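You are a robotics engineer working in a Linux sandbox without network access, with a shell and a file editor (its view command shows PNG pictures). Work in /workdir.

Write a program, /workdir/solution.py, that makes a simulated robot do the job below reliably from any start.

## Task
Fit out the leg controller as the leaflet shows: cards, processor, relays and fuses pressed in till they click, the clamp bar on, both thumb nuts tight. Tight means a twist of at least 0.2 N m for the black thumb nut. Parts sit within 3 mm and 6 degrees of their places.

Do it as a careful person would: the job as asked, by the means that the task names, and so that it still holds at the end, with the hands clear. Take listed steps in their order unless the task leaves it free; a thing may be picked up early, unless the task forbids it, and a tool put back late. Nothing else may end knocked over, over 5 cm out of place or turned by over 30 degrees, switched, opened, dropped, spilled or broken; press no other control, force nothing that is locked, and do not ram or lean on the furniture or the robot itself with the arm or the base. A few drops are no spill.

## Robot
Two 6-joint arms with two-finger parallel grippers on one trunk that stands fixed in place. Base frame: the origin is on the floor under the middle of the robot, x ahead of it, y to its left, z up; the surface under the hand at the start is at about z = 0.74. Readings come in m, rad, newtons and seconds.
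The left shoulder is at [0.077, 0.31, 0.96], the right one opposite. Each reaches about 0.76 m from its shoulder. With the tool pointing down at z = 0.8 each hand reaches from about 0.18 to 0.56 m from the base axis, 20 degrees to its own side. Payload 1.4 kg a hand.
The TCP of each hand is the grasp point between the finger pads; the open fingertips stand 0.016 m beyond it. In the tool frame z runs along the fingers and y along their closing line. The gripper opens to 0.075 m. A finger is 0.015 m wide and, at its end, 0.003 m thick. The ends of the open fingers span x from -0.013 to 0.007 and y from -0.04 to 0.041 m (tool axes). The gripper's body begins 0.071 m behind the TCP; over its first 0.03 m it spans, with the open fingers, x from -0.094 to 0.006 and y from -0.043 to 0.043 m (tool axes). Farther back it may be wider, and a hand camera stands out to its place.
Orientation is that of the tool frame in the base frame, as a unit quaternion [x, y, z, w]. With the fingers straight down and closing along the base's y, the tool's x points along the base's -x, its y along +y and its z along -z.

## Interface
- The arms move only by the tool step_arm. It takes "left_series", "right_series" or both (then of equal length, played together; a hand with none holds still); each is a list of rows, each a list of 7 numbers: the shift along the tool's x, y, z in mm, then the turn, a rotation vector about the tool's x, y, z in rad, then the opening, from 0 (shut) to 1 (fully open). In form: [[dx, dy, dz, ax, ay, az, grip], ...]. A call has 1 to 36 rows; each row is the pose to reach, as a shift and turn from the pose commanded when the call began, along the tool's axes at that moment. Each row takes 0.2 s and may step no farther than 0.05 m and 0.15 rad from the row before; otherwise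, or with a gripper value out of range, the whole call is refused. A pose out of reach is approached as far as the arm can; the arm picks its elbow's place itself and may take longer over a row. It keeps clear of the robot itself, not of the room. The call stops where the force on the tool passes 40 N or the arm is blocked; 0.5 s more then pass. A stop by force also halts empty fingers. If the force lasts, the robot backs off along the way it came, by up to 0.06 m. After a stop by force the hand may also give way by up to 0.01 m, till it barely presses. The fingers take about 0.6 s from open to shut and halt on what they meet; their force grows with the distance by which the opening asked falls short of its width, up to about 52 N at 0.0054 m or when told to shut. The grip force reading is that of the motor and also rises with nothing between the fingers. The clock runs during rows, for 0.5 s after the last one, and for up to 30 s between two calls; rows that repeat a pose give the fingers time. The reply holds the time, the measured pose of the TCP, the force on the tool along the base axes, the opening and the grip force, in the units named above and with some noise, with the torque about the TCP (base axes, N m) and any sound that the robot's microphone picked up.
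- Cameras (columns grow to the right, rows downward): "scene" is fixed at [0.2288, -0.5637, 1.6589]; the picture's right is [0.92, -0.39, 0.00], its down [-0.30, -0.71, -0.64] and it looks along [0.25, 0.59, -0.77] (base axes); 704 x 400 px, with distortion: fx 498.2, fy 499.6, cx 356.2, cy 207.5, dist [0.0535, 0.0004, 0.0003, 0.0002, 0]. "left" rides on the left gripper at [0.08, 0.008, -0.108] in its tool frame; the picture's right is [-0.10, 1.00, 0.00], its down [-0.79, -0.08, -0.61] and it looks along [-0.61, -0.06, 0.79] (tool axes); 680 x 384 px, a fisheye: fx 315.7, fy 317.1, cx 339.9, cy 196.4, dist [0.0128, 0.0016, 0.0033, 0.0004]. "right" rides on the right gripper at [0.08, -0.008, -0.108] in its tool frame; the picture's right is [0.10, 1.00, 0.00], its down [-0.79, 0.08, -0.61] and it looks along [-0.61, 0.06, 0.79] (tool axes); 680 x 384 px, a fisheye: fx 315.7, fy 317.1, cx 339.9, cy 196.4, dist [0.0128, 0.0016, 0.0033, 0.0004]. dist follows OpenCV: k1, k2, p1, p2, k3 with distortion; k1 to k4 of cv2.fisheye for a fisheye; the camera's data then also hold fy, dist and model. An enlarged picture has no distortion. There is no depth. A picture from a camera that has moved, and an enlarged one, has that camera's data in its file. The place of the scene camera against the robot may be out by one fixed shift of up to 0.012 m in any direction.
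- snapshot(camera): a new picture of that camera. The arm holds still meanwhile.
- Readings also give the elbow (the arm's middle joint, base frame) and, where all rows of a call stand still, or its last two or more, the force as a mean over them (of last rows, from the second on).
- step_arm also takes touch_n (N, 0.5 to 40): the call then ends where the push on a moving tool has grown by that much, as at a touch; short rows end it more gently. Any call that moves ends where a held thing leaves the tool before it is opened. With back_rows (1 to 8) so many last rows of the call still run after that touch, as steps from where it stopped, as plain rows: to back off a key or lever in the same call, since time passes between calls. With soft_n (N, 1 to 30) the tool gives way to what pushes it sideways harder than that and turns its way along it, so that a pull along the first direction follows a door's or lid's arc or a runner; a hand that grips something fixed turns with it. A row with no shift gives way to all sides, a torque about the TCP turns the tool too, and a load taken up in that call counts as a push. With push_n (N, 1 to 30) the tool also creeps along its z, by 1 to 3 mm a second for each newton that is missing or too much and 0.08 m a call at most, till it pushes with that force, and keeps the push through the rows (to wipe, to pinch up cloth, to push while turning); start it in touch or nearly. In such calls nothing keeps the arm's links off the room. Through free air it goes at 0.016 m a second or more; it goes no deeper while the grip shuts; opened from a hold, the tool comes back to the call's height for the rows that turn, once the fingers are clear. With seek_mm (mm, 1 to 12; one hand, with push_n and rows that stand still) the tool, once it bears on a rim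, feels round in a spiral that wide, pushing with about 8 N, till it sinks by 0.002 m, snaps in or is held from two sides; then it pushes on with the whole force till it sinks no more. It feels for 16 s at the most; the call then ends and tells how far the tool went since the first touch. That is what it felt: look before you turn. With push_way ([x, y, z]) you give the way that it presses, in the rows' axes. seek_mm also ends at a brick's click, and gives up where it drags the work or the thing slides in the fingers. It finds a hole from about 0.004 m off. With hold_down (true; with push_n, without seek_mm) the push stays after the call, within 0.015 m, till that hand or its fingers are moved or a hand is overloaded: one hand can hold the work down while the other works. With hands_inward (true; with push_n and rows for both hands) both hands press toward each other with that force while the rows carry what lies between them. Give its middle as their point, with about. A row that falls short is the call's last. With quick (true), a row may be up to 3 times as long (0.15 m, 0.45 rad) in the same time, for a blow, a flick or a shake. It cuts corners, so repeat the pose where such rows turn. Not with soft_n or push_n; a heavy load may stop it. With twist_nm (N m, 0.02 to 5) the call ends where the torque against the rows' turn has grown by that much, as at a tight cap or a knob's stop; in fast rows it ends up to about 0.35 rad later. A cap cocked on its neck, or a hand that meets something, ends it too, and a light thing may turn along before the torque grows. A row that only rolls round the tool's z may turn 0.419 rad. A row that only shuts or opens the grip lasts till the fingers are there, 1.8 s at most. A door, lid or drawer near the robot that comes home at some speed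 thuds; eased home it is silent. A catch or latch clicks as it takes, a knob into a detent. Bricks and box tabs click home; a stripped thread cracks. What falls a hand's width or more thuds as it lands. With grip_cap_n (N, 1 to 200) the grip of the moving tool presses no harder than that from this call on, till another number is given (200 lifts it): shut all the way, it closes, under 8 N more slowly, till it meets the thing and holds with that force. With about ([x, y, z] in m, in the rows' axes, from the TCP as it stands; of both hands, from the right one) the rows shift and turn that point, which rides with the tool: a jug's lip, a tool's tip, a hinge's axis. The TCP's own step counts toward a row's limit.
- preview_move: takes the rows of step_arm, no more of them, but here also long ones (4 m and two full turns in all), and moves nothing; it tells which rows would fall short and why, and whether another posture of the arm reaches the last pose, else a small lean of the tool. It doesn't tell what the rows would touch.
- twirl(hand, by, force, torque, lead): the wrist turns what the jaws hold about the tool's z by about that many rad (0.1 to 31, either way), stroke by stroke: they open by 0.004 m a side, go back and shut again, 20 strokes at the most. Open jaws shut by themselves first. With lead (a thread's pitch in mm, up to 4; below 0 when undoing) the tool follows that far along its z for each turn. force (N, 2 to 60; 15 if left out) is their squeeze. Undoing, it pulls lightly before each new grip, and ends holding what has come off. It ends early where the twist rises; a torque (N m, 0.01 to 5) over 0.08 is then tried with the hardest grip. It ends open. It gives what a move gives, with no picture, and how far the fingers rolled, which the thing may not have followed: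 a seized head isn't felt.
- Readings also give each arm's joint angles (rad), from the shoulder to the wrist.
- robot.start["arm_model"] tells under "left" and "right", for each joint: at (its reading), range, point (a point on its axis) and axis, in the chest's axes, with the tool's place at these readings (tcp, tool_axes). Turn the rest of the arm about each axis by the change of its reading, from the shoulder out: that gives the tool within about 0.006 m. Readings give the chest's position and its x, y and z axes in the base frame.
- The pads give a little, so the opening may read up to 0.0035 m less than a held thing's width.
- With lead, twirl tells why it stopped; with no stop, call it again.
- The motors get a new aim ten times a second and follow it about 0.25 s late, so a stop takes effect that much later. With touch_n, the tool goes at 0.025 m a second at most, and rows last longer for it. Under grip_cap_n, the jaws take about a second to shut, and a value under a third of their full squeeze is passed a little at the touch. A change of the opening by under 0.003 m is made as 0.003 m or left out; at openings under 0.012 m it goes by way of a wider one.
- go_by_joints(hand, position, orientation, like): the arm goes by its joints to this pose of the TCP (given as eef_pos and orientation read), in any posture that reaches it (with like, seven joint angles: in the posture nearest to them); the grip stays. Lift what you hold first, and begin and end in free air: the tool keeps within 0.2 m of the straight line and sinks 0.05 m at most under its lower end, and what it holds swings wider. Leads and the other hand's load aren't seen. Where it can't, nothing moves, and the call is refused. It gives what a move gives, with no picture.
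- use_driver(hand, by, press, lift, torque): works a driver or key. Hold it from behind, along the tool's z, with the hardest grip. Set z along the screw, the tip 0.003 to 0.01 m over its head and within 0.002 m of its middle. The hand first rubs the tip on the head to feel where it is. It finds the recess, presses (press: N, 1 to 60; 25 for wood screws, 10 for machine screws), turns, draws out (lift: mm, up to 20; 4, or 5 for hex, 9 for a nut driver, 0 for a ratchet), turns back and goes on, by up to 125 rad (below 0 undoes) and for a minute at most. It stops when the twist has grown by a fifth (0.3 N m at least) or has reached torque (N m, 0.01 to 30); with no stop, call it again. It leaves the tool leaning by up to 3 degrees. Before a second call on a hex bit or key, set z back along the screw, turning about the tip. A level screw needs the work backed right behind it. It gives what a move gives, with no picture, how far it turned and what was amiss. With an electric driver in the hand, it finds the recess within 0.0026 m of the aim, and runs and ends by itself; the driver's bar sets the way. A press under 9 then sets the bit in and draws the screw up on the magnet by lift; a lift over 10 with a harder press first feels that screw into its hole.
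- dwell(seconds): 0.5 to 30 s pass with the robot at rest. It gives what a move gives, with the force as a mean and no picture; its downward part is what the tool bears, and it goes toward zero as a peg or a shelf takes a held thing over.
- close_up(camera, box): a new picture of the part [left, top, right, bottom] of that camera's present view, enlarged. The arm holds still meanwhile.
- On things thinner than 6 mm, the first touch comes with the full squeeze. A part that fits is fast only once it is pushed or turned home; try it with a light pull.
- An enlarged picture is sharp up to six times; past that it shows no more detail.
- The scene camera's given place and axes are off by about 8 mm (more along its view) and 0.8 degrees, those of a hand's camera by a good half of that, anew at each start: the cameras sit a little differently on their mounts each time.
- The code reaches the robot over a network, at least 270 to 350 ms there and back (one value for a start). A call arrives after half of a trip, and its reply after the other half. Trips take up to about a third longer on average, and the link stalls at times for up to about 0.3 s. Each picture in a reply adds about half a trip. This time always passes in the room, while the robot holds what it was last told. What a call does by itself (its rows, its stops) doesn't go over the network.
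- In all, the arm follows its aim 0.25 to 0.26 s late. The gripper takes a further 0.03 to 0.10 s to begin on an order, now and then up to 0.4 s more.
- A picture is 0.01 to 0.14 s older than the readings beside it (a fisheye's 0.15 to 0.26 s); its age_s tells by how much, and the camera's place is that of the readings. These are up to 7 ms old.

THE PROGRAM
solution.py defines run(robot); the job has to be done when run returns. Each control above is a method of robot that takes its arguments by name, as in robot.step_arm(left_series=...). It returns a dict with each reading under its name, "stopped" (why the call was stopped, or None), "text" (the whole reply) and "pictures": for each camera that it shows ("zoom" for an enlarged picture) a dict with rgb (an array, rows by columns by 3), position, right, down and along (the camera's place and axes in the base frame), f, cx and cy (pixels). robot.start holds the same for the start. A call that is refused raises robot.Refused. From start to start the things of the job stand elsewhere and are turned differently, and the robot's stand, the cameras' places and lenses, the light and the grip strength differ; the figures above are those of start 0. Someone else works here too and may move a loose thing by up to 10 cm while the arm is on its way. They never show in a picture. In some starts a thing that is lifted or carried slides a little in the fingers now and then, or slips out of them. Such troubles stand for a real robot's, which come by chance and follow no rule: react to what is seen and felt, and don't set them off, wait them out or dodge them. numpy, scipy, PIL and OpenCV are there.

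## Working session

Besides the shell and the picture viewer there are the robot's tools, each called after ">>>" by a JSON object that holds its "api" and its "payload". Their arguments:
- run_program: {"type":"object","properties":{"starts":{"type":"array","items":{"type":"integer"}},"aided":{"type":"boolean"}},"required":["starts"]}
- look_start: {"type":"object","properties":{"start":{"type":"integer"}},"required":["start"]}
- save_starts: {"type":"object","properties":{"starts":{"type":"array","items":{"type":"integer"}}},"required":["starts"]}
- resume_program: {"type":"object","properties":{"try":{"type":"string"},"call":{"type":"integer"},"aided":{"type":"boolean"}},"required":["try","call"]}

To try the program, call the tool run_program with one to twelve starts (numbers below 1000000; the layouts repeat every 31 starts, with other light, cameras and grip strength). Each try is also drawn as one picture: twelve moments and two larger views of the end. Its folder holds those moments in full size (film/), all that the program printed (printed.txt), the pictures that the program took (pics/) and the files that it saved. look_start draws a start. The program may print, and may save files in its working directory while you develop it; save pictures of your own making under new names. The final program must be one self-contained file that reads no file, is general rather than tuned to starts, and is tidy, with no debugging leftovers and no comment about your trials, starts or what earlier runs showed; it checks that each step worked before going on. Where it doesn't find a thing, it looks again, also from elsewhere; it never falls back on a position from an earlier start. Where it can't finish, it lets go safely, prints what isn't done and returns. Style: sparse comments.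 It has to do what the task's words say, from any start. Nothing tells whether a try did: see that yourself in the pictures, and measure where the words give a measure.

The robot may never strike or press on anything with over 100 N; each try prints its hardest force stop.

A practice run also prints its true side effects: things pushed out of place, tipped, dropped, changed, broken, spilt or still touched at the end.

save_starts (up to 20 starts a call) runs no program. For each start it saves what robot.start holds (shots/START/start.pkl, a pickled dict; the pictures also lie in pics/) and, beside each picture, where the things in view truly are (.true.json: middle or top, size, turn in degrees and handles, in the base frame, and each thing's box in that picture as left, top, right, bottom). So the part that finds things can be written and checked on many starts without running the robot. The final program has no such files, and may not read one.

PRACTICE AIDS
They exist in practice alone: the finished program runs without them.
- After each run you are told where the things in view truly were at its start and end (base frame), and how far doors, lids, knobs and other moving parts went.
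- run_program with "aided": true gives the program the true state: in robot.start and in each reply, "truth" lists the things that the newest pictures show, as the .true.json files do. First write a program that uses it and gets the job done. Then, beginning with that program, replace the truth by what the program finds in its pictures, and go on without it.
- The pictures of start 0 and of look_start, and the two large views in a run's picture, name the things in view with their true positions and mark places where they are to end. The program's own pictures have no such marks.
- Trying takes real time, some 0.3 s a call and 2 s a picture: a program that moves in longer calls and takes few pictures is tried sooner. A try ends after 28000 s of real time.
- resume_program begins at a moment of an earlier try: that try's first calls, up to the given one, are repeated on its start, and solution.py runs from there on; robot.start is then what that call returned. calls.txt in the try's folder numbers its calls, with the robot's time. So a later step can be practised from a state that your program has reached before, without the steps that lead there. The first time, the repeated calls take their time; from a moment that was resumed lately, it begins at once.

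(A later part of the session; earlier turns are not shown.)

>>> {"api": "run_program", "payload": {"starts": [66,51,91,61,65,68,71,72,76,70,89,88], "aided": true}}

```text
start 66: the program ran to its end; ended at 2423 s after 1090 calls; force stops 0; side effects: none; picture: runs/065_start66/film.png
truly, at the start (base frame, m): leg controller chassis middle [0.566, 0.139, 0.785], turned -89.0 degrees; orange clamp bar middle [0.539, 0.425, 0.763], turned -91.0 degrees; purple motor card middle [0.474, 0.507, 0.775], turned -91.0 degrees; purple motor card middle [0.473, 0.451, 0.775], turned -91.0 degrees; purple motor card middle [0.465, 0.295, 0.752], turned -88.0 degrees; purple motor card middle [0.416, 0.353, 0.752], turned -1.0 degrees; yellow blade fuse middle [0.412, -0.252, 0.749], turned 168.0 degrees; green blade fuse middle [0.531, -0.019, 0.755], turned -112.0 degrees; orange blade fuse middle [0.591, -0.096, 0.755], turned -112.0 degrees; red blade fuse middle [0.449, -0.002, 0.755], turned 90.0 degrees; blue power relay middle [0.599, -0.237, 0.762], turned -97.0 degrees; blue power relay middle [0.47, -0.184, 0.762], turned -78.0 degrees; red processor module middle [0.515, -0.093, 0.764], turned 135.0 degrees; black thumb nut middle [0.475, 0.573, 0.753], turned 9.0 degrees; black thumb nut middle [0.598, 0.461, 0.758], turned -143.0 degrees; fuse and relay board middle [0.524, -0.127, 0.753], turned -90.0 degrees
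truly, at the end (base frame, m): leg controller chassis middle [0.53, 0.146, 0.785], turned -90.0 degrees; orange clamp bar middle [0.572, 0.146, 0.814], turned 90.0 degrees; purple motor card middle [0.572, 0.161, 0.787], turned -90.0 degrees; purple motor card middle [0.572, 0.197, 0.787], turned -90.0 degrees; purple motor card middle [0.572, 0.125, 0.787], turned -90.0 degrees; purple motor card middle [0.572, 0.089, 0.787], turned -90.0 degrees; yellow blade fuse middle [0.492, 0.248, 0.78], turned -90.0 degrees; green blade fuse middle [0.492, 0.222, 0.78], turned -90.0 degrees; orange blade fuse middle [0.492, 0.196, 0.78], turned 90.0 degrees; red blade fuse middle [0.492, 0.17, 0.78], turned -90.0 degrees; blue power relay middle [0.492, 0.046, 0.781], turned -90.0 degrees; blue power relay middle [0.492, 0.084, 0.781], turned 90.0 degrees; red processor module middle [0.492, 0.128, 0.776], turned -90.0 degrees; black thumb nut middle [0.573, 0.046, 0.825], turned -159.0 degrees; black thumb nut middle [0.572, 0.246, 0.825], turned 148.0 degrees; motor card board middle [0.531, 0.425, 0.753], turned -91.0 degrees

start 51: the program ran to its end; ended at 2879 s after 1248 calls; force stops 0; side effects: none; picture: runs/065_start51/film.png
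truly, at the start (base frame, m): leg controller chassis middle [0.507, -0.076, 0.785], turned 170.0 degrees; orange clamp bar middle [0.551, 0.228, 0.763], turned -80.0 degrees; purple motor card middle [0.472, 0.297, 0.775], turned -80.0 degrees; purple motor card middle [0.482, 0.242, 0.775], turned -80.0 degrees; purple motor card middle [0.503, 0.211, 0.774], turned -49.0 degrees; purple motor card middle [0.5, 0.132, 0.775], turned -80.0 degrees; yellow blade fuse middle [0.563, -0.204, 0.755], turned 123.0 degrees; green blade fuse middle [0.513, -0.322, 0.755], turned 8.0 degrees; orange blade fuse middle [0.394, -0.236, 0.744], turned -177.0 degrees; red blade fuse middle [0.445, -0.266, 0.755], turned 84.0 degrees; blue power relay middle [0.437, -0.452, 0.762], turned -115.0 degrees; blue power relay middle [0.609, -0.472, 0.751], turned 10.0 degrees; red processor module middle [0.544, -0.249, 0.764], turned -88.0 degrees; black thumb nut middle [0.602, 0.277, 0.758], turned -27.0 degrees; black thumb nut middle [0.626, 0.119, 0.758], turned 171.0 degrees; motor card board middle [0.543, 0.227, 0.753], turned -80.0 degrees
truly, at the end (base frame, m): leg controller chassis middle [0.472, -0.078, 0.785], turned 167.0 degrees; orange clamp bar middle [0.463, -0.119, 0.814], turned -13.0 degrees; purple motor card middle [0.408, -0.107, 0.787], turned 167.0 degrees; purple motor card middle [0.513, -0.131, 0.787], turned 167.0 degrees; purple motor card middle [0.478, -0.122, 0.787], turned 167.0 degrees; purple motor card middle [0.443, -0.114, 0.787], turned 167.0 degrees; yellow blade fuse middle [0.58, -0.064, 0.78], turned 167.0 degrees; green blade fuse middle [0.555, -0.058, 0.78], turned 167.0 degrees; orange blade fuse middle [0.53, -0.052, 0.78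], turned -13.0 degrees; red blade fuse middle [0.504, -0.046, 0.78], turned 167.0 degrees; blue power relay middle [0.383, -0.019, 0.781], turned -13.0 degrees; blue power relay middle [0.42, -0.027, 0.781], turned 167.0 degrees; red processor module middle [0.463, -0.037, 0.776], turned 167.0 degrees; black thumb nut middle [0.366, -0.097, 0.825], turned -111.0 degrees; black thumb nut middle [0.561, -0.141, 0.825], turned 111.0 degrees; fuse and relay board middle [0.522, -0.322, 0.753], turned -88.0 degrees

start 91: the program ran to its end; ended at 2609 s after 1154 calls; force stops 0; side effects: none; picture: runs/065_start91/film.png
truly, at the start (base frame, m): leg controller chassis middle [0.521, 0.049, 0.785], turned 79.0 degrees; orange clamp bar middle [0.588, 0.33, 0.763], turned -90.0 degrees; purple motor card middle [0.522, 0.411, 0.775], turned -90.0 degrees; purple motor card middle [0.522, 0.355, 0.775], turned -90.0 degrees; purple motor card middle [0.463, 0.316, 0.75], turned 180.0 degrees; purple motor card middle [0.463, 0.27, 0.752], turned 174.0 degrees; yellow blade fuse middle [0.544, -0.361, 0.752], turned -90.0 degrees; green blade fuse middle [0.545, -0.229, 0.755], turned 108.0 degrees; orange blade fuse middle [0.591, -0.269, 0.755], turned 48.0 degrees; red blade fuse middle [0.479, -0.129, 0.755], turned 165.0 degrees; blue power relay middle [0.615, -0.117, 0.762], turned 92.0 degrees; blue power relay middle [0.62, -0.358, 0.762], turned -84.0 degrees; red processor module middle [0.605, -0.158, 0.764], turned -90.0 degrees; black thumb nut middle [0.502, 0.452, 0.758], turned -63.0 degrees; black thumb nut middle [0.628, 0.229, 0.758], turned -30.0 degrees; fuse and relay board middle [0.58, -0.23, 0.753], turned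 -90.0 degrees
truly, at the end (base frame, m): leg controller chassis middle [0.521, 0.049, 0.785], turned 79.0 degrees; orange clamp bar middle [0.48, 0.057, 0.814], turned 79.0 degrees; purple motor card middle [0.491, 0.113, 0.787], turned 79.0 degrees; purple motor card middle [0.484, 0.077, 0.787], turned 79.0 degrees; purple motor card middle [0.477, 0.042, 0.787], turned 79.0 degrees; purple motor card middle [0.47, 0.007, 0.787], turned 79.0 degrees; yellow blade fuse middle [0.539, -0.058, 0.78], turned -101.0 degrees; green blade fuse middle [0.544, -0.033, 0.78], turned 79.0 degrees; orange blade fuse middle [0.549, -0.007, 0.78], turned 79.0 degrees; red blade fuse middle [0.554, 0.018, 0.78], turned -101.0 degrees; blue power relay middle [0.57, 0.103, 0.781], turned 79.0 degrees; blue power relay middle [0.578, 0.14, 0.781], turned 79.0 degrees; red processor module middle [0.562, 0.06, 0.776], turned 79.0 degrees; black thumb nut middle [0.499, 0.155, 0.825], turned -99.0 degrees; black thumb nut middle [0.461, -0.041, 0.825], turned -129.0 degrees; motor card board middle [0.58, 0.33, 0.753], turned -90.0 degrees

start 61: the program ran to its end; ended at 2872 s after 1269 calls; force stops 0; side effects: none; picture: runs/065_start61/film.png
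truly, at the start (base frame, m): leg controller chassis middle [0.514, -0.035, 0.785], turned -93.0 degrees; orange clamp bar middle [0.538, 0.23, 0.763], turned -90.0 degrees; purple motor card middle [0.472, 0.312, 0.775], turned -90.0 degrees; purple motor card middle [0.472, 0.256, 0.775], turned -90.0 degrees; purple motor card middle [0.472, 0.2, 0.775], turned -90.0 degrees; purple motor card middle [0.491, 0.176, 0.762], turned -90.0 degrees; yellow blade fuse middle [0.587, -0.319, 0.755], turned 24.0 degrees; green blade fuse middle [0.446, -0.175, 0.744], turned 91.0 degrees; orange blade fuse middle [0.572, -0.189, 0.75], turned 91.0 degrees; red blade fuse middle [0.449, -0.267, 0.755], turned 69.0 degrees; blue power relay middle [0.533, -0.474, 0.751], turned 78.0 degrees; blue power relay middle [0.477, -0.454, 0.762], turned -73.0 degrees; red processor module middle [0.555, -0.258, 0.764], turned -90.0 degrees; black thumb nut middle [0.582, 0.3, 0.758], turned 97.0 degrees; black thumb nut middle [0.647, 0.103, 0.747], turned 74.0 degrees; fuse and relay board middle [0.53, -0.33, 0.753], turned -90.0 degrees
truly, at the end (base frame, m): leg controller chassis middle [0.514, -0.035, 0.785], turned -93.0 degrees; orange clamp bar middle [0.556, -0.036, 0.814], turned -93.0 degrees; purple motor card middle [0.557, -0.021, 0.787], turned -93.0 degrees; purple motor card middle [0.555, -0.057, 0.787], turned -93.0 degrees; purple motor card middle [0.558, 0.015, 0.787], turned -93.0 degrees; purple motor card middle [0.554, -0.093, 0.787], turned -93.0 degrees; yellow blade fuse middle [0.481, 0.069, 0.78], turned 87.0 degrees; green blade fuse middle [0.48, 0.043, 0.78], turned -93.0 degrees; orange blade fuse middle [0.478, 0.017, 0.78], turned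 -93.0 degrees; red blade fuse middle [0.478, -0.009, 0.78], turned 87.0 degrees; blue power relay middle [0.472, -0.133, 0.781], turned -93.0 degrees; blue power relay middle [0.474, -0.095, 0.781], turned -93.0 degrees; red processor module middle [0.476, -0.051, 0.776], turned -92.0 degrees; black thumb nut middle [0.561, 0.063, 0.825], turned 69.0 degrees; black thumb nut middle [0.552, -0.137, 0.825], turned 116.0 degrees; fuse and relay board middle [0.53, -0.33, 0.753], turned -90.0 degrees

start 65: the program ran to its end; ended at 2490 s after 1083 calls; force stops 0; side effects: none; picture: runs/065_start65/film.png
truly, at the start (base frame, m): leg controller chassis middle [0.528, 0.135, 0.785], turned -172.0 degrees; orange clamp bar middle [0.53, 0.386, 0.763], turned -85.0 degrees; purple motor card middle [0.457, 0.46, 0.775], turned -84.0 degrees; purple motor card middle [0.462, 0.405, 0.775], turned -84.0 degrees; purple motor card middle [0.467, 0.351, 0.776], turned -85.0 degrees; purple motor card middle [0.447, 0.324, 0.762], turned 95.0 degrees; yellow blade fuse middle [0.49, -0.317, 0.75], turned -94.0 degrees; green blade fuse middle [0.523, -0.16, 0.755], turned 2.0 degrees; orange blade fuse middle [0.592, -0.255, 0.755], turned 164.0 degrees; red blade fuse middle [0.55, -0.065, 0.755], turned 90.0 degrees; blue power relay middle [0.469, -0.235, 0.762], turned -17.0 degrees; blue power relay middle [0.583, -0.209, 0.762], turned 32.0 degrees; red processor module middle [0.555, -0.108, 0.764], turned -90.0 degrees; black thumb nut middle [0.576, 0.483, 0.758], turned 104.0 degrees; black thumb nut middle [0.431, 0.516, 0.753], turned -176.0 degrees; motor card board middle [0.522, 0.385, 0.753], turned -85.0 degrees
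truly, at the end (base frame, m): leg controller chassis middle [0.528, 0.136, 0.785], turned -172.0 degrees; orange clamp bar middle [0.534, 0.094, 0.814], turned -172.0 degrees; purple motor card middle [0.513, 0.091, 0.787], turned -172.0 degrees; purple motor card middle [0.549, 0.097, 0.787], turned -172.0 degrees; purple motor card middle [0.478, 0.087, 0.787], turned -172.0 degrees; purple motor card middle [0.585, 0.102, 0.787], turned -172.0 degrees; yellow blade fuse middle [0.623, 0.189, 0.78], turned 8.0 degrees; green blade fuse middle [0.597, 0.185, 0.78], turned 8.0 degrees; orange blade fuse middle [0.572, 0.181, 0.78], turned 8.0 degrees; red blade fuse middle [0.546, 0.177, 0.78], turned 8.0 degrees; blue power relay middle [0.461, 0.165, 0.781], turned -172.0 degrees; blue power relay middle [0.423, 0.16, 0.781], turned -172.0 degrees; red processor module middle [0.504, 0.171, 0.776], turned -172.0 degrees; black thumb nut middle [0.435, 0.08, 0.825], turned -17.0 degrees; black thumb nut middle [0.633, 0.109, 0.825], turned 98.0 degrees; motor card board middle [0.522, 0.385, 0.753], turned -85.0 degrees

start 68: the program ran to its end; ended at 2770 s after 1203 calls; force stops 0; side effects: none; picture: runs/065_start68/film.png
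truly, at the start (base frame, m): leg controller chassis middle [0.473, 0.051, 0.785], turned 75.0 degrees; orange clamp bar middle [0.538, 0.33, 0.763], turned -90.0 degrees; purple motor card middle [0.472, 0.411, 0.775], turned -90.0 degrees; purple motor card middle [0.472, 0.355, 0.775], turned -90.0 degrees; purple motor card middle [0.472, 0.299, 0.775], turned -90.0 degrees; purple motor card middle [0.419, 0.28, 0.753], turned 165.0 degrees; yellow blade fuse middle [0.434, -0.294, 0.755], turned -63.0 degrees; green blade fuse middle [0.478, -0.116, 0.755], turned 88.0 degrees; orange blade fuse middle [0.643, -0.051, 0.756], turned 151.0 degrees; red blade fuse middle [0.539, -0.223, 0.767], turned 145.0 degrees; blue power relay middle [0.584, -0.21, 0.762], turned 107.0 degrees; blue power relay middle [0.573, -0.275, 0.762], turned -31.0 degrees; red processor module middle [0.554, -0.158, 0.764], turned -90.0 degrees; black thumb nut middle [0.645, 0.265, 0.747], turned 139.0 degrees; black thumb nut middle [0.588, 0.275, 0.758], turned -90.0 degrees; fuse and relay board middle [0.529, -0.23, 0.753], turned -90.0 degrees
truly, at the end (base frame, m): leg controller chassis middle [0.471, 0.052, 0.785], turned 76.0 degrees; orange clamp bar middle [0.43, 0.062, 0.814], turned -104.0 degrees; purple motor card middle [0.426, 0.047, 0.787], turned 76.0 degrees; purple motor card middle [0.444, 0.117, 0.787], turned 76.0 degrees; purple motor card middle [0.436, 0.082, 0.787], turned 76.0 degrees; purple motor card middle [0.418, 0.012, 0.787], turned 76.0 degrees; yellow blade fuse middle [0.482, -0.056, 0.78], turned 76.0 degrees; green blade fuse middle [0.489, -0.031, 0.78], turned -104.0 degrees; orange blade fuse middle [0.495, -0.006, 0.78], turned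 -104.0 degrees; red blade fuse middle [0.502, 0.019, 0.78], turned 76.0 degrees; blue power relay middle [0.523, 0.102, 0.781], turned -104.0 degrees; blue power relay middle [0.533, 0.139, 0.781], turned -104.0 degrees; red processor module middle [0.512, 0.06, 0.776], turned 76.0 degrees; black thumb nut middle [0.455, 0.159, 0.825], turned 159.0 degrees; black thumb nut middle [0.406, -0.035, 0.825], turned 45.0 degrees; motor card board middle [0.529, 0.33, 0.753], turned -90.0 degrees

start 71: the program ran to its end; ended at 2512 s after 1120 calls; force stops 0; side effects: none; picture: runs/065_start71/film.png
truly, at the start (base frame, m): leg controller chassis middle [0.52, 0.05, 0.785], turned -90.0 degrees; orange clamp bar middle [0.554, 0.328, 0.763], turned -89.0 degrees; purple motor card middle [0.487, 0.409, 0.775], turned -89.0 degrees; purple motor card middle [0.488, 0.353, 0.775], turned -89.0 degrees; purple motor card middle [0.489, 0.297, 0.775], turned -89.0 degrees; purple motor card middle [0.49, 0.241, 0.775], turned -89.0 degrees; yellow blade fuse middle [0.451, -0.292, 0.755], turned -77.0 degrees; green blade fuse middle [0.483, -0.093, 0.75], turned 93.0 degrees; orange blade fuse middle [0.48, -0.379, 0.744], turned -85.0 degrees; red blade fuse middle [0.462, -0.232, 0.755], turned -27.0 degrees; blue power relay middle [0.507, -0.312, 0.762], turned 175.0 degrees; blue power relay middle [0.561, -0.369, 0.755], turned -102.0 degrees; red processor module middle [0.533, -0.202, 0.765], turned -170.0 degrees; black thumb nut middle [0.601, 0.418, 0.758], turned -11.0 degrees; black thumb nut middle [0.595, 0.32, 0.758], turned -176.0 degrees; motor card board middle [0.546, 0.328, 0.753], turned -89.0 degrees
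truly, at the end (base frame, m): leg controller chassis middle [0.521, 0.049, 0.785], turned -90.0 degrees; orange clamp bar middle [0.564, 0.05, 0.814], turned 90.0 degrees; purple motor card middle [0.563, 0.101, 0.787], turned -90.0 degrees; purple motor card middle [0.563, 0.065, 0.787], turned -90.0 degrees; purple motor card middle [0.563, -0.007, 0.787], turned -90.0 degrees; purple motor card middle [0.563, 0.029, 0.787], turned -90.0 degrees; yellow blade fuse middle [0.483, 0.151, 0.78], turned -90.0 degrees; green blade fuse middle [0.483, 0.125, 0.78], turned -90.0 degrees; orange blade fuse middle [0.483, 0.099, 0.78], turned -90.0 degrees; red blade fuse middle [0.483, 0.073, 0.78], turned -90.0 degrees; blue power relay middle [0.483, -0.013, 0.781], turned -90.0 degrees; blue power relay middle [0.483, -0.051, 0.781], turned 90.0 degrees; red processor module middle [0.483, 0.031, 0.776], turned -90.0 degrees; black thumb nut middle [0.563, 0.149, 0.825], turned -87.0 degrees; black thumb nut middle [0.563, -0.051, 0.825], turned 54.0 degrees; motor card board middle [0.546, 0.328, 0.753], turned -89.0 degrees

start 72: the program ran to its end; ended at 3451 s after 1518 calls; force stops 0; side effects: none; picture: runs/065_start72/film.png
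truly, at the start (base frame, m): leg controller chassis middle [0.513, 0.055, 0.785], turned 85.0 degrees; orange clamp bar middle [0.533, 0.338, 0.763], turned -84.0 degrees; purple motor card middle [0.459, 0.412, 0.775], turned -84.0 degrees; purple motor card middle [0.465, 0.356, 0.775], turned -84.0 degrees; purple motor card middle [0.47, 0.301, 0.775], turned -84.0 degrees; purple motor card middle [0.476, 0.245, 0.775], turned -84.0 degrees; yellow blade fuse middle [0.504, -0.3, 0.755], turned -131.0 degrees; green blade fuse middle [0.514, -0.193, 0.755], turned 7.0 degrees; orange blade fuse middle [0.429, -0.33, 0.75], turned -176.0 degrees; red blade fuse middle [0.455, -0.177, 0.755], turned 0.0 degrees; blue power relay middle [0.568, -0.338, 0.762], turned -79.0 degrees; blue power relay middle [0.571, -0.191, 0.762], turned -7.0 degrees; red processor module middle [0.547, -0.115, 0.762], turned 84.0 degrees; black thumb nut middle [0.632, 0.446, 0.747], turned -73.0 degrees; black thumb nut middle [0.423, 0.245, 0.75], turned 111.0 degrees; motor card board middle [0.525, 0.337, 0.753], turned -84.0 degrees
truly, at the end (base frame, m): leg controller chassis middle [0.513, 0.055, 0.785], turned 85.0 degrees; orange clamp bar middle [0.471, 0.059, 0.814], turned 84.0 degrees; purple motor card middle [0.473, 0.08, 0.787], turned 85.0 degrees; purple motor card middle [0.469, 0.044, 0.787], turned 85.0 degrees; purple motor card middle [0.476, 0.116, 0.787], turned 85.0 degrees; purple motor card middle [0.466, 0.008, 0.787], turned 85.0 degrees; yellow blade fuse middle [0.541, -0.05, 0.78], turned 85.0 degrees; green blade fuse middle [0.544, -0.024, 0.78], turned -95.0 degrees; orange blade fuse middle [0.546, 0.002, 0.78], turned 85.0 degrees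; red blade fuse middle [0.548, 0.028, 0.78], turned -95.0 degrees; blue power relay middle [0.56, 0.152, 0.781], turned 85.0 degrees; blue power relay middle [0.556, 0.114, 0.781], turned -95.0 degrees; red processor module middle [0.552, 0.07, 0.776], turned 85.0 degrees; black thumb nut middle [0.48, 0.159, 0.825], turned -73.0 degrees; black thumb nut middle [0.462, -0.04, 0.825], turned -148.0 degrees; motor card board middle [0.525, 0.337, 0.753], turned -84.0 degrees

start 76: the program ran to its end; ended at 2852 s after 1268 calls; force stops 0; side effects: none; picture: runs/065_start76/film.png
truly, at the start (base frame, m): leg controller chassis middle [0.518, 0.067, 0.785], turned -1.0 degrees; orange clamp bar middle [0.545, 0.345, 0.763], turned -79.0 degrees; purple motor card middle [0.465, 0.413, 0.775], turned -79.0 degrees; purple motor card middle [0.476, 0.358, 0.775], turned -79.0 degrees; purple motor card middle [0.46, 0.321, 0.763], turned -79.0 degrees; purple motor card middle [0.503, 0.214, 0.756], turned 174.0 degrees; yellow blade fuse middle [0.518, -0.28, 0.755], turned 28.0 degrees; green blade fuse middle [0.48, -0.065, 0.744], turned -105.0 degrees; orange blade fuse middle [0.745, -0.345, 0.744], turned -167.0 degrees; red blade fuse middle [0.484, -0.179, 0.755], turned -8.0 degrees; blue power relay middle [0.573, -0.206, 0.762], turned 150.0 degrees; blue power relay middle [0.401, -0.209, 0.754], turned 170.0 degrees; red processor module middle [0.522, -0.097, 0.76], turned 23.0 degrees; black thumb nut middle [0.45, 0.448, 0.758], turned -66.0 degrees; black thumb nut middle [0.63, 0.226, 0.751], turned 162.0 degrees; fuse and relay board middle [0.53, -0.23, 0.753], turned -90.0 degrees
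truly, at the end (base frame, m): leg controller chassis middle [0.517, 0.069, 0.785], turned 0.0 degrees; orange clamp bar middle [0.517, 0.111, 0.814], turned 1.0 degrees; purple motor card middle [0.502, 0.11, 0.787], turned 0.0 degrees; purple motor card middle [0.466, 0.11, 0.787], turned 0.0 degrees; purple motor card middle [0.538, 0.111, 0.787], turned 0.0 degrees; purple motor card middle [0.574, 0.111, 0.787], turned 0.0 degrees; yellow blade fuse middle [0.416, 0.03, 0.78], turned -180.0 degrees; green blade fuse middle [0.442, 0.031, 0.78], turned 0.0 degrees; orange blade fuse middle [0.468, 0.031, 0.78], turned -180.0 degrees; red blade fuse middle [0.494, 0.03, 0.78], turned -180.0 degrees; blue power relay middle [0.58, 0.031, 0.781], turned 0.0 degrees; blue power relay middle [0.617, 0.031, 0.782], turned 0.0 degrees; red processor module middle [0.535, 0.031, 0.776], turned 0.0 degrees; black thumb nut middle [0.417, 0.11, 0.825], turned -72.0 degrees; black thumb nut middle [0.617, 0.111, 0.825], turned -152.0 degrees; motor card board middle [0.537, 0.344, 0.753], turned -79.0 degrees

start 70: the program ran to its end; ended at 2821 s after 1233 calls; force stops 0; side effects: none; picture: runs/065_start70/film.png
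truly, at the start (base frame, m): leg controller chassis middle [0.511, 0.059, 0.785], turned 160.0 degrees; orange clamp bar middle [0.523, 0.33, 0.763], turned -83.0 degrees; purple motor card middle [0.447, 0.403, 0.775], turned -83.0 degrees; purple motor card middle [0.454, 0.347, 0.775], turned -83.0 degrees; purple motor card middle [0.501, 0.274, 0.764], turned -173.0 degrees; purple motor card middle [0.467, 0.236, 0.775], turned -83.0 degrees; yellow blade fuse middle [0.462, -0.382, 0.744], turned -46.0 degrees; green blade fuse middle [0.51, -0.137, 0.755], turned 35.0 degrees; orange blade fuse middle [0.635, -0.369, 0.744], turned -165.0 degrees; red blade fuse middle [0.559, -0.092, 0.75], turned 89.0 degrees; blue power relay middle [0.516, -0.256, 0.762], turned -19.0 degrees; blue power relay middle [0.596, -0.094, 0.758], turned 90.0 degrees; red processor module middle [0.555, -0.158, 0.764], turned -90.0 degrees; black thumb nut middle [0.413, 0.464, 0.753], turned 18.0 degrees; black thumb nut middle [0.567, 0.318, 0.758], turned 3.0 degrees; fuse and relay board middle [0.53, -0.23, 0.753], turned -90.0 degrees
truly, at the end (base frame, m): leg controller chassis middle [0.511, 0.058, 0.785], turned 160.0 degrees; orange clamp bar middle [0.497, 0.019, 0.814], turned -20.0 degrees; purple motor card middle [0.477, 0.026, 0.787], turned 160.0 degrees; purple motor card middle [0.511, 0.014, 0.787], turned 160.0 degrees; purple motor card middle [0.545, 0.001, 0.787], turned 160.0 degrees; purple motor card middle [0.444, 0.038, 0.787], turned 160.0 degrees; yellow blade fuse middle [0.62, 0.059, 0.78], turned -20.0 degrees; green blade fuse middle [0.595, 0.068, 0.78], turned -20.0 degrees; orange blade fuse middle [0.571, 0.077, 0.78], turned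 -20.0 degrees; red blade fuse middle [0.546, 0.086, 0.781], turned 160.0 degrees; blue power relay middle [0.465, 0.115, 0.781], turned 160.0 degrees; blue power relay middle [0.43, 0.128, 0.781], turned 160.0 degrees; red processor module middle [0.507, 0.1, 0.776], turned 160.0 degrees; black thumb nut middle [0.591, -0.015, 0.825], turned -101.0 degrees; black thumb nut middle [0.403, 0.053, 0.825], turned 48.0 degrees; motor card board middle [0.515, 0.329, 0.753], turned -83.0 degrees

start 89: the program ran to its end; ended at 2509 s after 1097 calls; force stops 0; side effects: none; picture: runs/065_start89/film.png
truly, at the start (base frame, m): leg controller chassis middle [0.474, 0.111, 0.785], turned 159.0 degrees; orange clamp bar middle [0.54, 0.389, 0.763], turned -80.0 degrees; purple motor card middle [0.46, 0.457, 0.775], turned -80.0 degrees; purple motor card middle [0.47, 0.403, 0.775], turned -79.0 degrees; purple motor card middle [0.489, 0.381, 0.762], turned -79.0 degrees; purple motor card middle [0.49, 0.292, 0.775], turned -80.0 degrees; yellow blade fuse middle [0.461, -0.289, 0.755], turned 148.0 degrees; green blade fuse middle [0.547, -0.039, 0.749], turned 135.0 degrees; orange blade fuse middle [0.413, -0.174, 0.756], turned -167.0 degrees; red blade fuse middle [0.497, -0.127, 0.755], turned 127.0 degrees; blue power relay middle [0.591, -0.194, 0.762], turned 176.0 degrees; blue power relay middle [0.511, -0.303, 0.762], turned -94.0 degrees; red processor module middle [0.486, -0.026, 0.753], turned -113.0 degrees; black thumb nut middle [0.431, 0.505, 0.751], turned 126.0 degrees; black thumb nut middle [0.621, 0.284, 0.758], turned 159.0 degrees; fuse and relay board middle [0.53, -0.18, 0.753], turned -90.0 degrees
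truly, at the end (base frame, m): leg controller chassis middle [0.475, 0.111, 0.785], turned 159.0 degrees; orange clamp bar middle [0.459, 0.071, 0.814], turned -21.0 degrees; purple motor card middle [0.507, 0.053, 0.787], turned 159.0 degrees; purple motor card middle [0.474, 0.067, 0.787], turned 159.0 degrees; purple motor card middle [0.407, 0.093, 0.787], turned 159.0 degrees; purple motor card middle [0.44, 0.079, 0.787], turned 159.0 degrees; yellow blade fuse middle [0.583, 0.109, 0.78], turned -21.0 degrees; green blade fuse middle [0.559, 0.119, 0.78], turned -21.0 degrees; orange blade fuse middle [0.535, 0.129, 0.78], turned -21.0 degrees; red blade fuse middle [0.511, 0.138, 0.78], turned 159.0 degrees; blue power relay middle [0.43, 0.169, 0.781], turned -21.0 degrees; blue power relay middle [0.395, 0.183, 0.781], turned 159.0 degrees; red processor module middle [0.471, 0.153, 0.776], turned 159.0 degrees; black thumb nut middle [0.552, 0.036, 0.825], turned -73.0 degrees; black thumb nut middle [0.366, 0.109, 0.825], turned 90.0 degrees; motor card board middle [0.532, 0.387, 0.753], turned -80.0 degrees

start 88: the program ran to its end; ended at 2484 s after 1083 calls; force stops 0; side effects: none; picture: runs/065_start88/film.png
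truly, at the start (base frame, m): leg controller chassis middle [0.52, 0.06, 0.785], turned -93.0 degrees; orange clamp bar middle [0.538, 0.33, 0.763], turned -90.0 degrees; purple motor card middle [0.472, 0.411, 0.775], turned -90.0 degrees; purple motor card middle [0.472, 0.355, 0.775], turned -90.0 degrees; purple motor card middle [0.472, 0.299, 0.775], turned -90.0 degrees; purple motor card middle [0.462, 0.208, 0.758], turned 90.0 degrees; yellow blade fuse middle [0.41, -0.218, 0.756], turned 178.0 degrees; green blade fuse middle [0.468, -0.146, 0.768], turned -90.0 degrees; orange blade fuse middle [0.572, -0.194, 0.755], turned 49.0 degrees; red blade fuse middle [0.483, -0.078, 0.744], turned 112.0 degrees; blue power relay middle [0.437, -0.33, 0.762], turned -179.0 degrees; blue power relay middle [0.574, -0.379, 0.751], turned -172.0 degrees; red processor module middle [0.555, -0.158, 0.764], turned -90.0 degrees; black thumb nut middle [0.594, 0.218, 0.758], turned -141.0 degrees; black thumb nut middle [0.609, 0.469, 0.753], turned -176.0 degrees; motor card board middle [0.53, 0.33, 0.753], turned -90.0 degrees
truly, at the end (base frame, m): leg controller chassis middle [0.519, 0.061, 0.785], turned -93.0 degrees; orange clamp bar middle [0.561, 0.058, 0.814], turned 87.0 degrees; purple motor card middle [0.562, 0.074, 0.787], turned -93.0 degrees; purple motor card middle [0.56, 0.038, 0.787], turned -93.0 degrees; purple motor card middle [0.563, 0.11, 0.787], turned -93.0 degrees; purple motor card middle [0.558, 0.002, 0.787], turned -93.0 degrees; yellow blade fuse middle [0.486, 0.164, 0.78], turned -93.0 degrees; green blade fuse middle [0.484, 0.138, 0.78], turned -93.0 degrees; orange blade fuse middle [0.483, 0.112, 0.78], turned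 87.0 degrees; red blade fuse middle [0.482, 0.086, 0.78], turned 87.0 degrees; blue power relay middle [0.478, 0.0, 0.781], turned -93.0 degrees; blue power relay middle [0.477, -0.037, 0.781], turned -93.0 degrees; red processor module middle [0.48, 0.044, 0.776], turned -93.0 degrees; black thumb nut middle [0.566, 0.159, 0.825], turned -50.0 degrees; black thumb nut middle [0.557, -0.041, 0.825], turned -75.0 degrees; motor card board middle [0.53, 0.33, 0.753], turned -90.0 degrees
```

```bash
cd /workdir && ls && cp -r src old/src_065 && dev/sm 065 | grep -v twists | cut -c1-220 | head -150
```

```text
build.py
dev
mont.py
old
pics
runs
shots
sol.py
solution.py
src
start0
tmp
== 065_start51: 127 163 219 276 313 430 491 551 607 686 763 806 980 1247  2385s
 63 TROUBLE Trouble the left arm has no free way 
1002 TROUBLE Awkward the thumb nut is held awkwardly 
1248 END []
== 065_start61: 72 109 143 197 258 316 354 416 516 748 805 848 1054 1268  2356s
 681 TROUBLE Awkward the green fuse does not find its slots 
1074 TROUBLE Awkward the thumb nut is held awkwardly 
1269 END []
== 065_start65: 74 111 147 220 277 335 395 453 511 569 629 666 842 1082  2072s
1083 END []
== 065_start66: 104 139 193 270 323 379 422 476 531 589 645 683 856 1089  2134s
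1090 END []
== 065_start68: 94 135 194 251 334 393 454 522 624 684 743 779 958 1202  2292s
1019 TROUBLE Trouble the thumb nut is not home 
1203 END []
== 065_start70: 71 111 151 206 306 362 419 516 614 702 760 800 970 1232  2284s
1233 END []
== 065_start71: 71 109 146 184 240 296 352 426 485 563 619 680 879 1119  2102s
 191 TROUBLE Lost the processor is not where it was 
1120 END []
== 065_start72: 76 137 177 236 446 503 563 621 682 740 799 837 1019 1517  2925s
 397 TROUBLE Awkward the processor is held awkwardly 
1107 TROUBLE Trouble the thumb nut does not go onto its stud 
1187 TROUBLE Trouble the thumb nut does not go onto its stud 
1259 TROUBLE Trouble the thumb nut does not go onto its stud 
1330 TROUBLE Trouble the thumb nut does not go onto its stud 
1518 END []
== 065_start76: 71 131 207 281 324 381 441 496 575 633 714 752 943 1267  2368s
 960 TROUBLE Awkward the thumb nut is held awkwardly 
 978 TROUBLE Lost the thumb nut is not where it was 
1268 END []
== 065_start88: 69 109 148 204 243 320 381 439 498 545 627 666 865 1082  2153s
1083 END []
== 065_start89: 72 128 166 200 258 338 396 452 531 619 675 714 900 1096  2091s
 718 TROUBLE Lost the thumb nut is not where it was 
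1097 END []
== 065_start91: 73 140 193 250 324 407 468 526 583 637 697 765 944 1153  2181s
 716 TROUBLE Awkward the clamp bar is held awkwardly 
1154 END []
```

```bash
cd /workdir && W=200 dev/lg 065_start72 1020 1420 | cut -c1-210 | head -150
```

```text
1024 inspect thumb nut 0.35 0.81 [608.1 460.7 740.7]r[-0.5 -3.1 75.5] 1 [-1.9 1.5 0. ]
1024 plan thumb nut 5.2 ('left', '[-1. 3.7 22.7]r[93.9 122.4 -25.2]', 25.4, '[603.3 460.1 762.9]r[-0.2 147.4 2. ]')
1034 miss [-3.6 -0.4 0.3]
1035 shut 24.6 25.4
1036 lifted [ 1.71 0.53 -1.12] [2.59 2.17 6.88]
1038 bring left 1.1 1.1 False
1040 pushed? 0.45 0.45 [ 2.9 -1.8 -5.1]
1040 offset [4.3 4.6 39.5]r[0.4 0.1 -0. ]
1044 pushed? 0.45 0.44 [ 0. -0.6 -1.3]
1044 offset [0.2 -0.8 25.5]r[-0.2 0.1 0. ]
1050 landed [-0.1 -0.3 13.4]r[-0.1 -0.2 -0. ] [0. 0.]
1054 pushed? 0.36 0.41 [ 0.1 0.6 -1.2]
1054 offset [-1.2 0. 18.7]r[-1.8 -1. -0. ]
1060 pushed? 0.42 0.42 [-0.7 -1. 2.8]
1060 offset [1.1 -0.8 20. ]r[0.5 -0.4 0. ]
1067 landed [-1.1 -0. 13.5]r[-0.4 0.1 0. ] [-0.88 0.53]
1071 pushed? 0.36 0.37 [-0.2 2. -4.7]
1071 offset [-1.4 -0.9 18.9]r[-1.9 -1.4 -0. ]
1076 pushed? 0.31 0.4 [-0.5 -0.3 3.3]
1076 offset [-0.2 -2.8 23.4]r[0.2 0.1 -0. ]
1084 landed [0.3 -1.3 14.2]r[-0.5 -0.3 -0. ] [ 0.06 -0.46]
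1088 pushed? 0.32 0.36 [ 0.4 3.3 -3.4]
1088 offset [0.1 -2.9 18.8]r[-3. -1.2 -0. ]
1093 pushed? 0.45 0.45 [-1.2 -1.6 3.4]
1093 offset [4.3 -1.8 19.4]r[0.7 -0.6 0. ]
1100 landed [0.2 -0.1 14.4]r[-0.5 -0.1 -0. ] [-0.03 0.93]
1104 pushed? 0.32 0.36 [0.2 0.4 1.6]
1104 offset [1.3 -1. 18.5]r[-3.2 -1.2 -0. ]
1107 TROUBLE Trouble the thumb nut does not go onto its stud 
1110 bring left 4.5 4.5 False
1112 offset [2.5 -0.5 32.4]r[0.7 0.4 -0. ]
1115 pushed? 0.34 0.34 [-0.6 2.1 -5.2]
1115 offset [-0.5 -0.7 24.2]r[-0.3 0.1 0. ]
1121 landed [0.3 -0.4 14.2]r[-0.2 -0.3 -0. ] [0. 0.]
1125 pushed? 0.38 0.48 [0.9 0.8 1. ]
1125 offset [-1.8 -0.4 18.2]r[-2.1 -1.3 -0. ]
1131 pushed? 0.31 0.3 [-0.9 0.4 -1.9]
1131 offset [1.8 -1.3 23.8]r[0.3 0.4 -0. ]
1140 landed [0.1 -2.3 10.3]r[-0.6 -0.1 -0. ] [ 0.17 -0.43]
1144 pushed? 0.38 0.46 [-0.3 0.2 3.2]
1144 offset [2.9 -4.8 12.6]r[-2.3 -1.7 -0. ]
1151 pushed? 0.29 0.35 [-1.2 -2.8 3.8]
1151 offset [1.6 -1.6 23.5]r[0.1 0.4 -0. ]
1160 landed [1.3 -2. 15.3]r[-0.5 -0.5 -0. ] [ 0.23 -0.39]
1164 pushed? 0.39 0.4 [ 1. 0.5 -1.7]
1164 offset [2.1 -3.9 13.7]r[-1.8 -2.4 -0. ]
1171 pushed? 0.3 0.31 [-0.3 0.8 -1.1]
1171 offset [-2.1 -0.1 24. ]r[2.9 5.2 -0.1]
1180 landed [1.2 -0.9 15.3]r[-0.3 -1.1 -0. ] [-0.26 0.94]
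1184 offset [-0.8 -2.8 16.8]r[-2. -2. -0.]
1187 TROUBLE Trouble the thumb nut does not go onto its stud 
1190 pushed? 0.45 0.48 [-0.9 -2. 3.7]
1190 bring left 8.6 8.6 False
1192 pushed? 0.29 0.35 [ 1.3 1.4 -1. ]
1192 offset [1. 2.5 34.9]r[0.4 0.1 -0. ]
1195 pushed? 0.39 0.46 [-1.1 -2. 3.7]
1195 offset [-0.5 -1.1 22.6]r[-0.1 0.1 0. ]
1203 landed [0.1 -1.9 14.9]r[-0.8 -0.3 -0. ] [0. 0.]
1207 offset [0. -3.6 17.1]r[-2. -2. -0.]
1213 pushed? 0.4 0.41 [-1.1 -2.4 3.9]
1213 offset [0.8 -1.8 22. ]r[0.2 0. -0. ]
1220 landed [-1.5 -0.3 14.7]r[-0.1 0.3 0. ] [-1. 0.8]
1224 offset [-0. -2.8 16.3]r[-3.1 -1.7 -0. ]
1229 offset [2.7 -3.2 21. ]r[0.4 -0.5 0. ]
1236 landed [0.7 -1.5 13.9]r[-0.4 -0.2 -0. ] [ 0.69 -0.63]
1240 offset [1.6 -2.6 16.6]r[-3.3 -1.6 -0. ]
1245 offset [4.4 -2.5 20.6]r[0.7 -0.5 0. ]
1252 landed [1. -2.7 14.2]r[-0.6 -0.1 -0. ] [ 0.9 -1.06]
1256 offset [2.9 -4.1 15.7]r[-2.4 -2.2 -0. ]
1259 TROUBLE Trouble the thumb nut does not go onto its stud 
1262 pushed? 0.45 0.45 [ 0.4 -1.7 2. ]
1262 bring left 11.6 11.6 False
1264 offset [1.2 0.7 37.4]r[-0.2 -0.5 -0. ]
1267 offset [1.3 1.1 21.6]r[-0.3 -0.3 -0. ]
1273 landed [-0.8 -0.5 13.4]r[-0.2 0.4 0. ] [0. 0.]
1277 offset [-0.8 0.3 13.5]r[-2.3 4. 0.1]
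1284 offset [-0.9 1.3 24.1]r[0. -0.1 0. ]
1289 landed [-1.5 0.1 13. ]r[-0.2 0.2 0. ] [-0.12 0.71]
1293 offset [-2.7 0.5 13.9]r[-2.6 4. 0.1]
1300 offset [-1.2 0.9 24.2]r[0.1 -0.2 0. ]
1305 landed [-0.9 -1.3 13.2]r[-0.2 0.4 0. ] [-0.65 -1.08]
1309 offset [-1.2 -1.2 13.9]r[-1.4 4. 0. ]
1316 offset [-0.8 0.4 24. ]r[0. 0.1 -0. ]
1322 landed [-1.1 -1.9 13.1]r[-0.3 0.1 0. ] [-0.23 -0.72]
1326 offset [-2.3 -1.1 13.9]r[-1.5 4. 0.1]
1330 TROUBLE Trouble the thumb nut does not go onto its stud 
1345 inspect thumb nut 0.41 0.54 [367.7 116.7 741.5]r[-2. -1.5 -135.2] 3 [ 2.7 -0.3 -3.8]
1345 plan thumb nut 1.0 ('left', '[2.9 0.8 19. ]r[-23.5 178.5 0. ]', 25.4, '[366.5 114.6 759.3]r[155.2 89.2 -2.7]')
1356 miss [-0.7 -1.7 0.1]
1357 shut 25.0 25.4
1358 lifted [ 0.11 -0.19 -1.09] [ 2.64 -2.22 3.26]
1360 bring left 0.3 0.3 False
1362 offset [-1.7 4.6 40.2]r[-0.4 0.3 0. ]
1366 offset [0.8 1.4 22.2]r[-0.1 0.2 0. ]
1371 landed [0.8 -0.7 12.4]r[-0. -0.1 -0. ] [0. 0.]
1373 ! stopped in row 2 (left hand): it sank and bears again, or is held from two sides; the commanded pose is now the measured one None
1375 offset [-0.3 -0.3 6.2]r[0.4 0.1 -0. ]
1382 inspect thumb nut 0.36 0.41 [460. 168.4 825.5]r[0.7 -1.7 135. ] 1 [-2. 0.8 1. ]
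1382 stands [0.7 -0.5 7.2]r[0.1 -1.4 0. ]
1382 tighten left 21 [0.4 0. 22. ]r[0. 180. 0.]
1385 nut [0.1 -0.1 7.7]r[-0. -0.1 -0. ]
1389 nut [0.1 0. 7.7]r[-0.1 -0.1 -0. ]
1394 stroke 0 7.7 25.0 0.03 False
1400 stroke 1 7.4 24.6 0.08 False
1406 stroke 2 7.0 25.0 0.03 False
1410 nut [-0. 0.1 6.4]r[-0.1 -0.2 -0. ]
1413 stroke 3 6.4 25.0 0.04 False
1420 stroke 4 6.0 24.6 0.04 False
```

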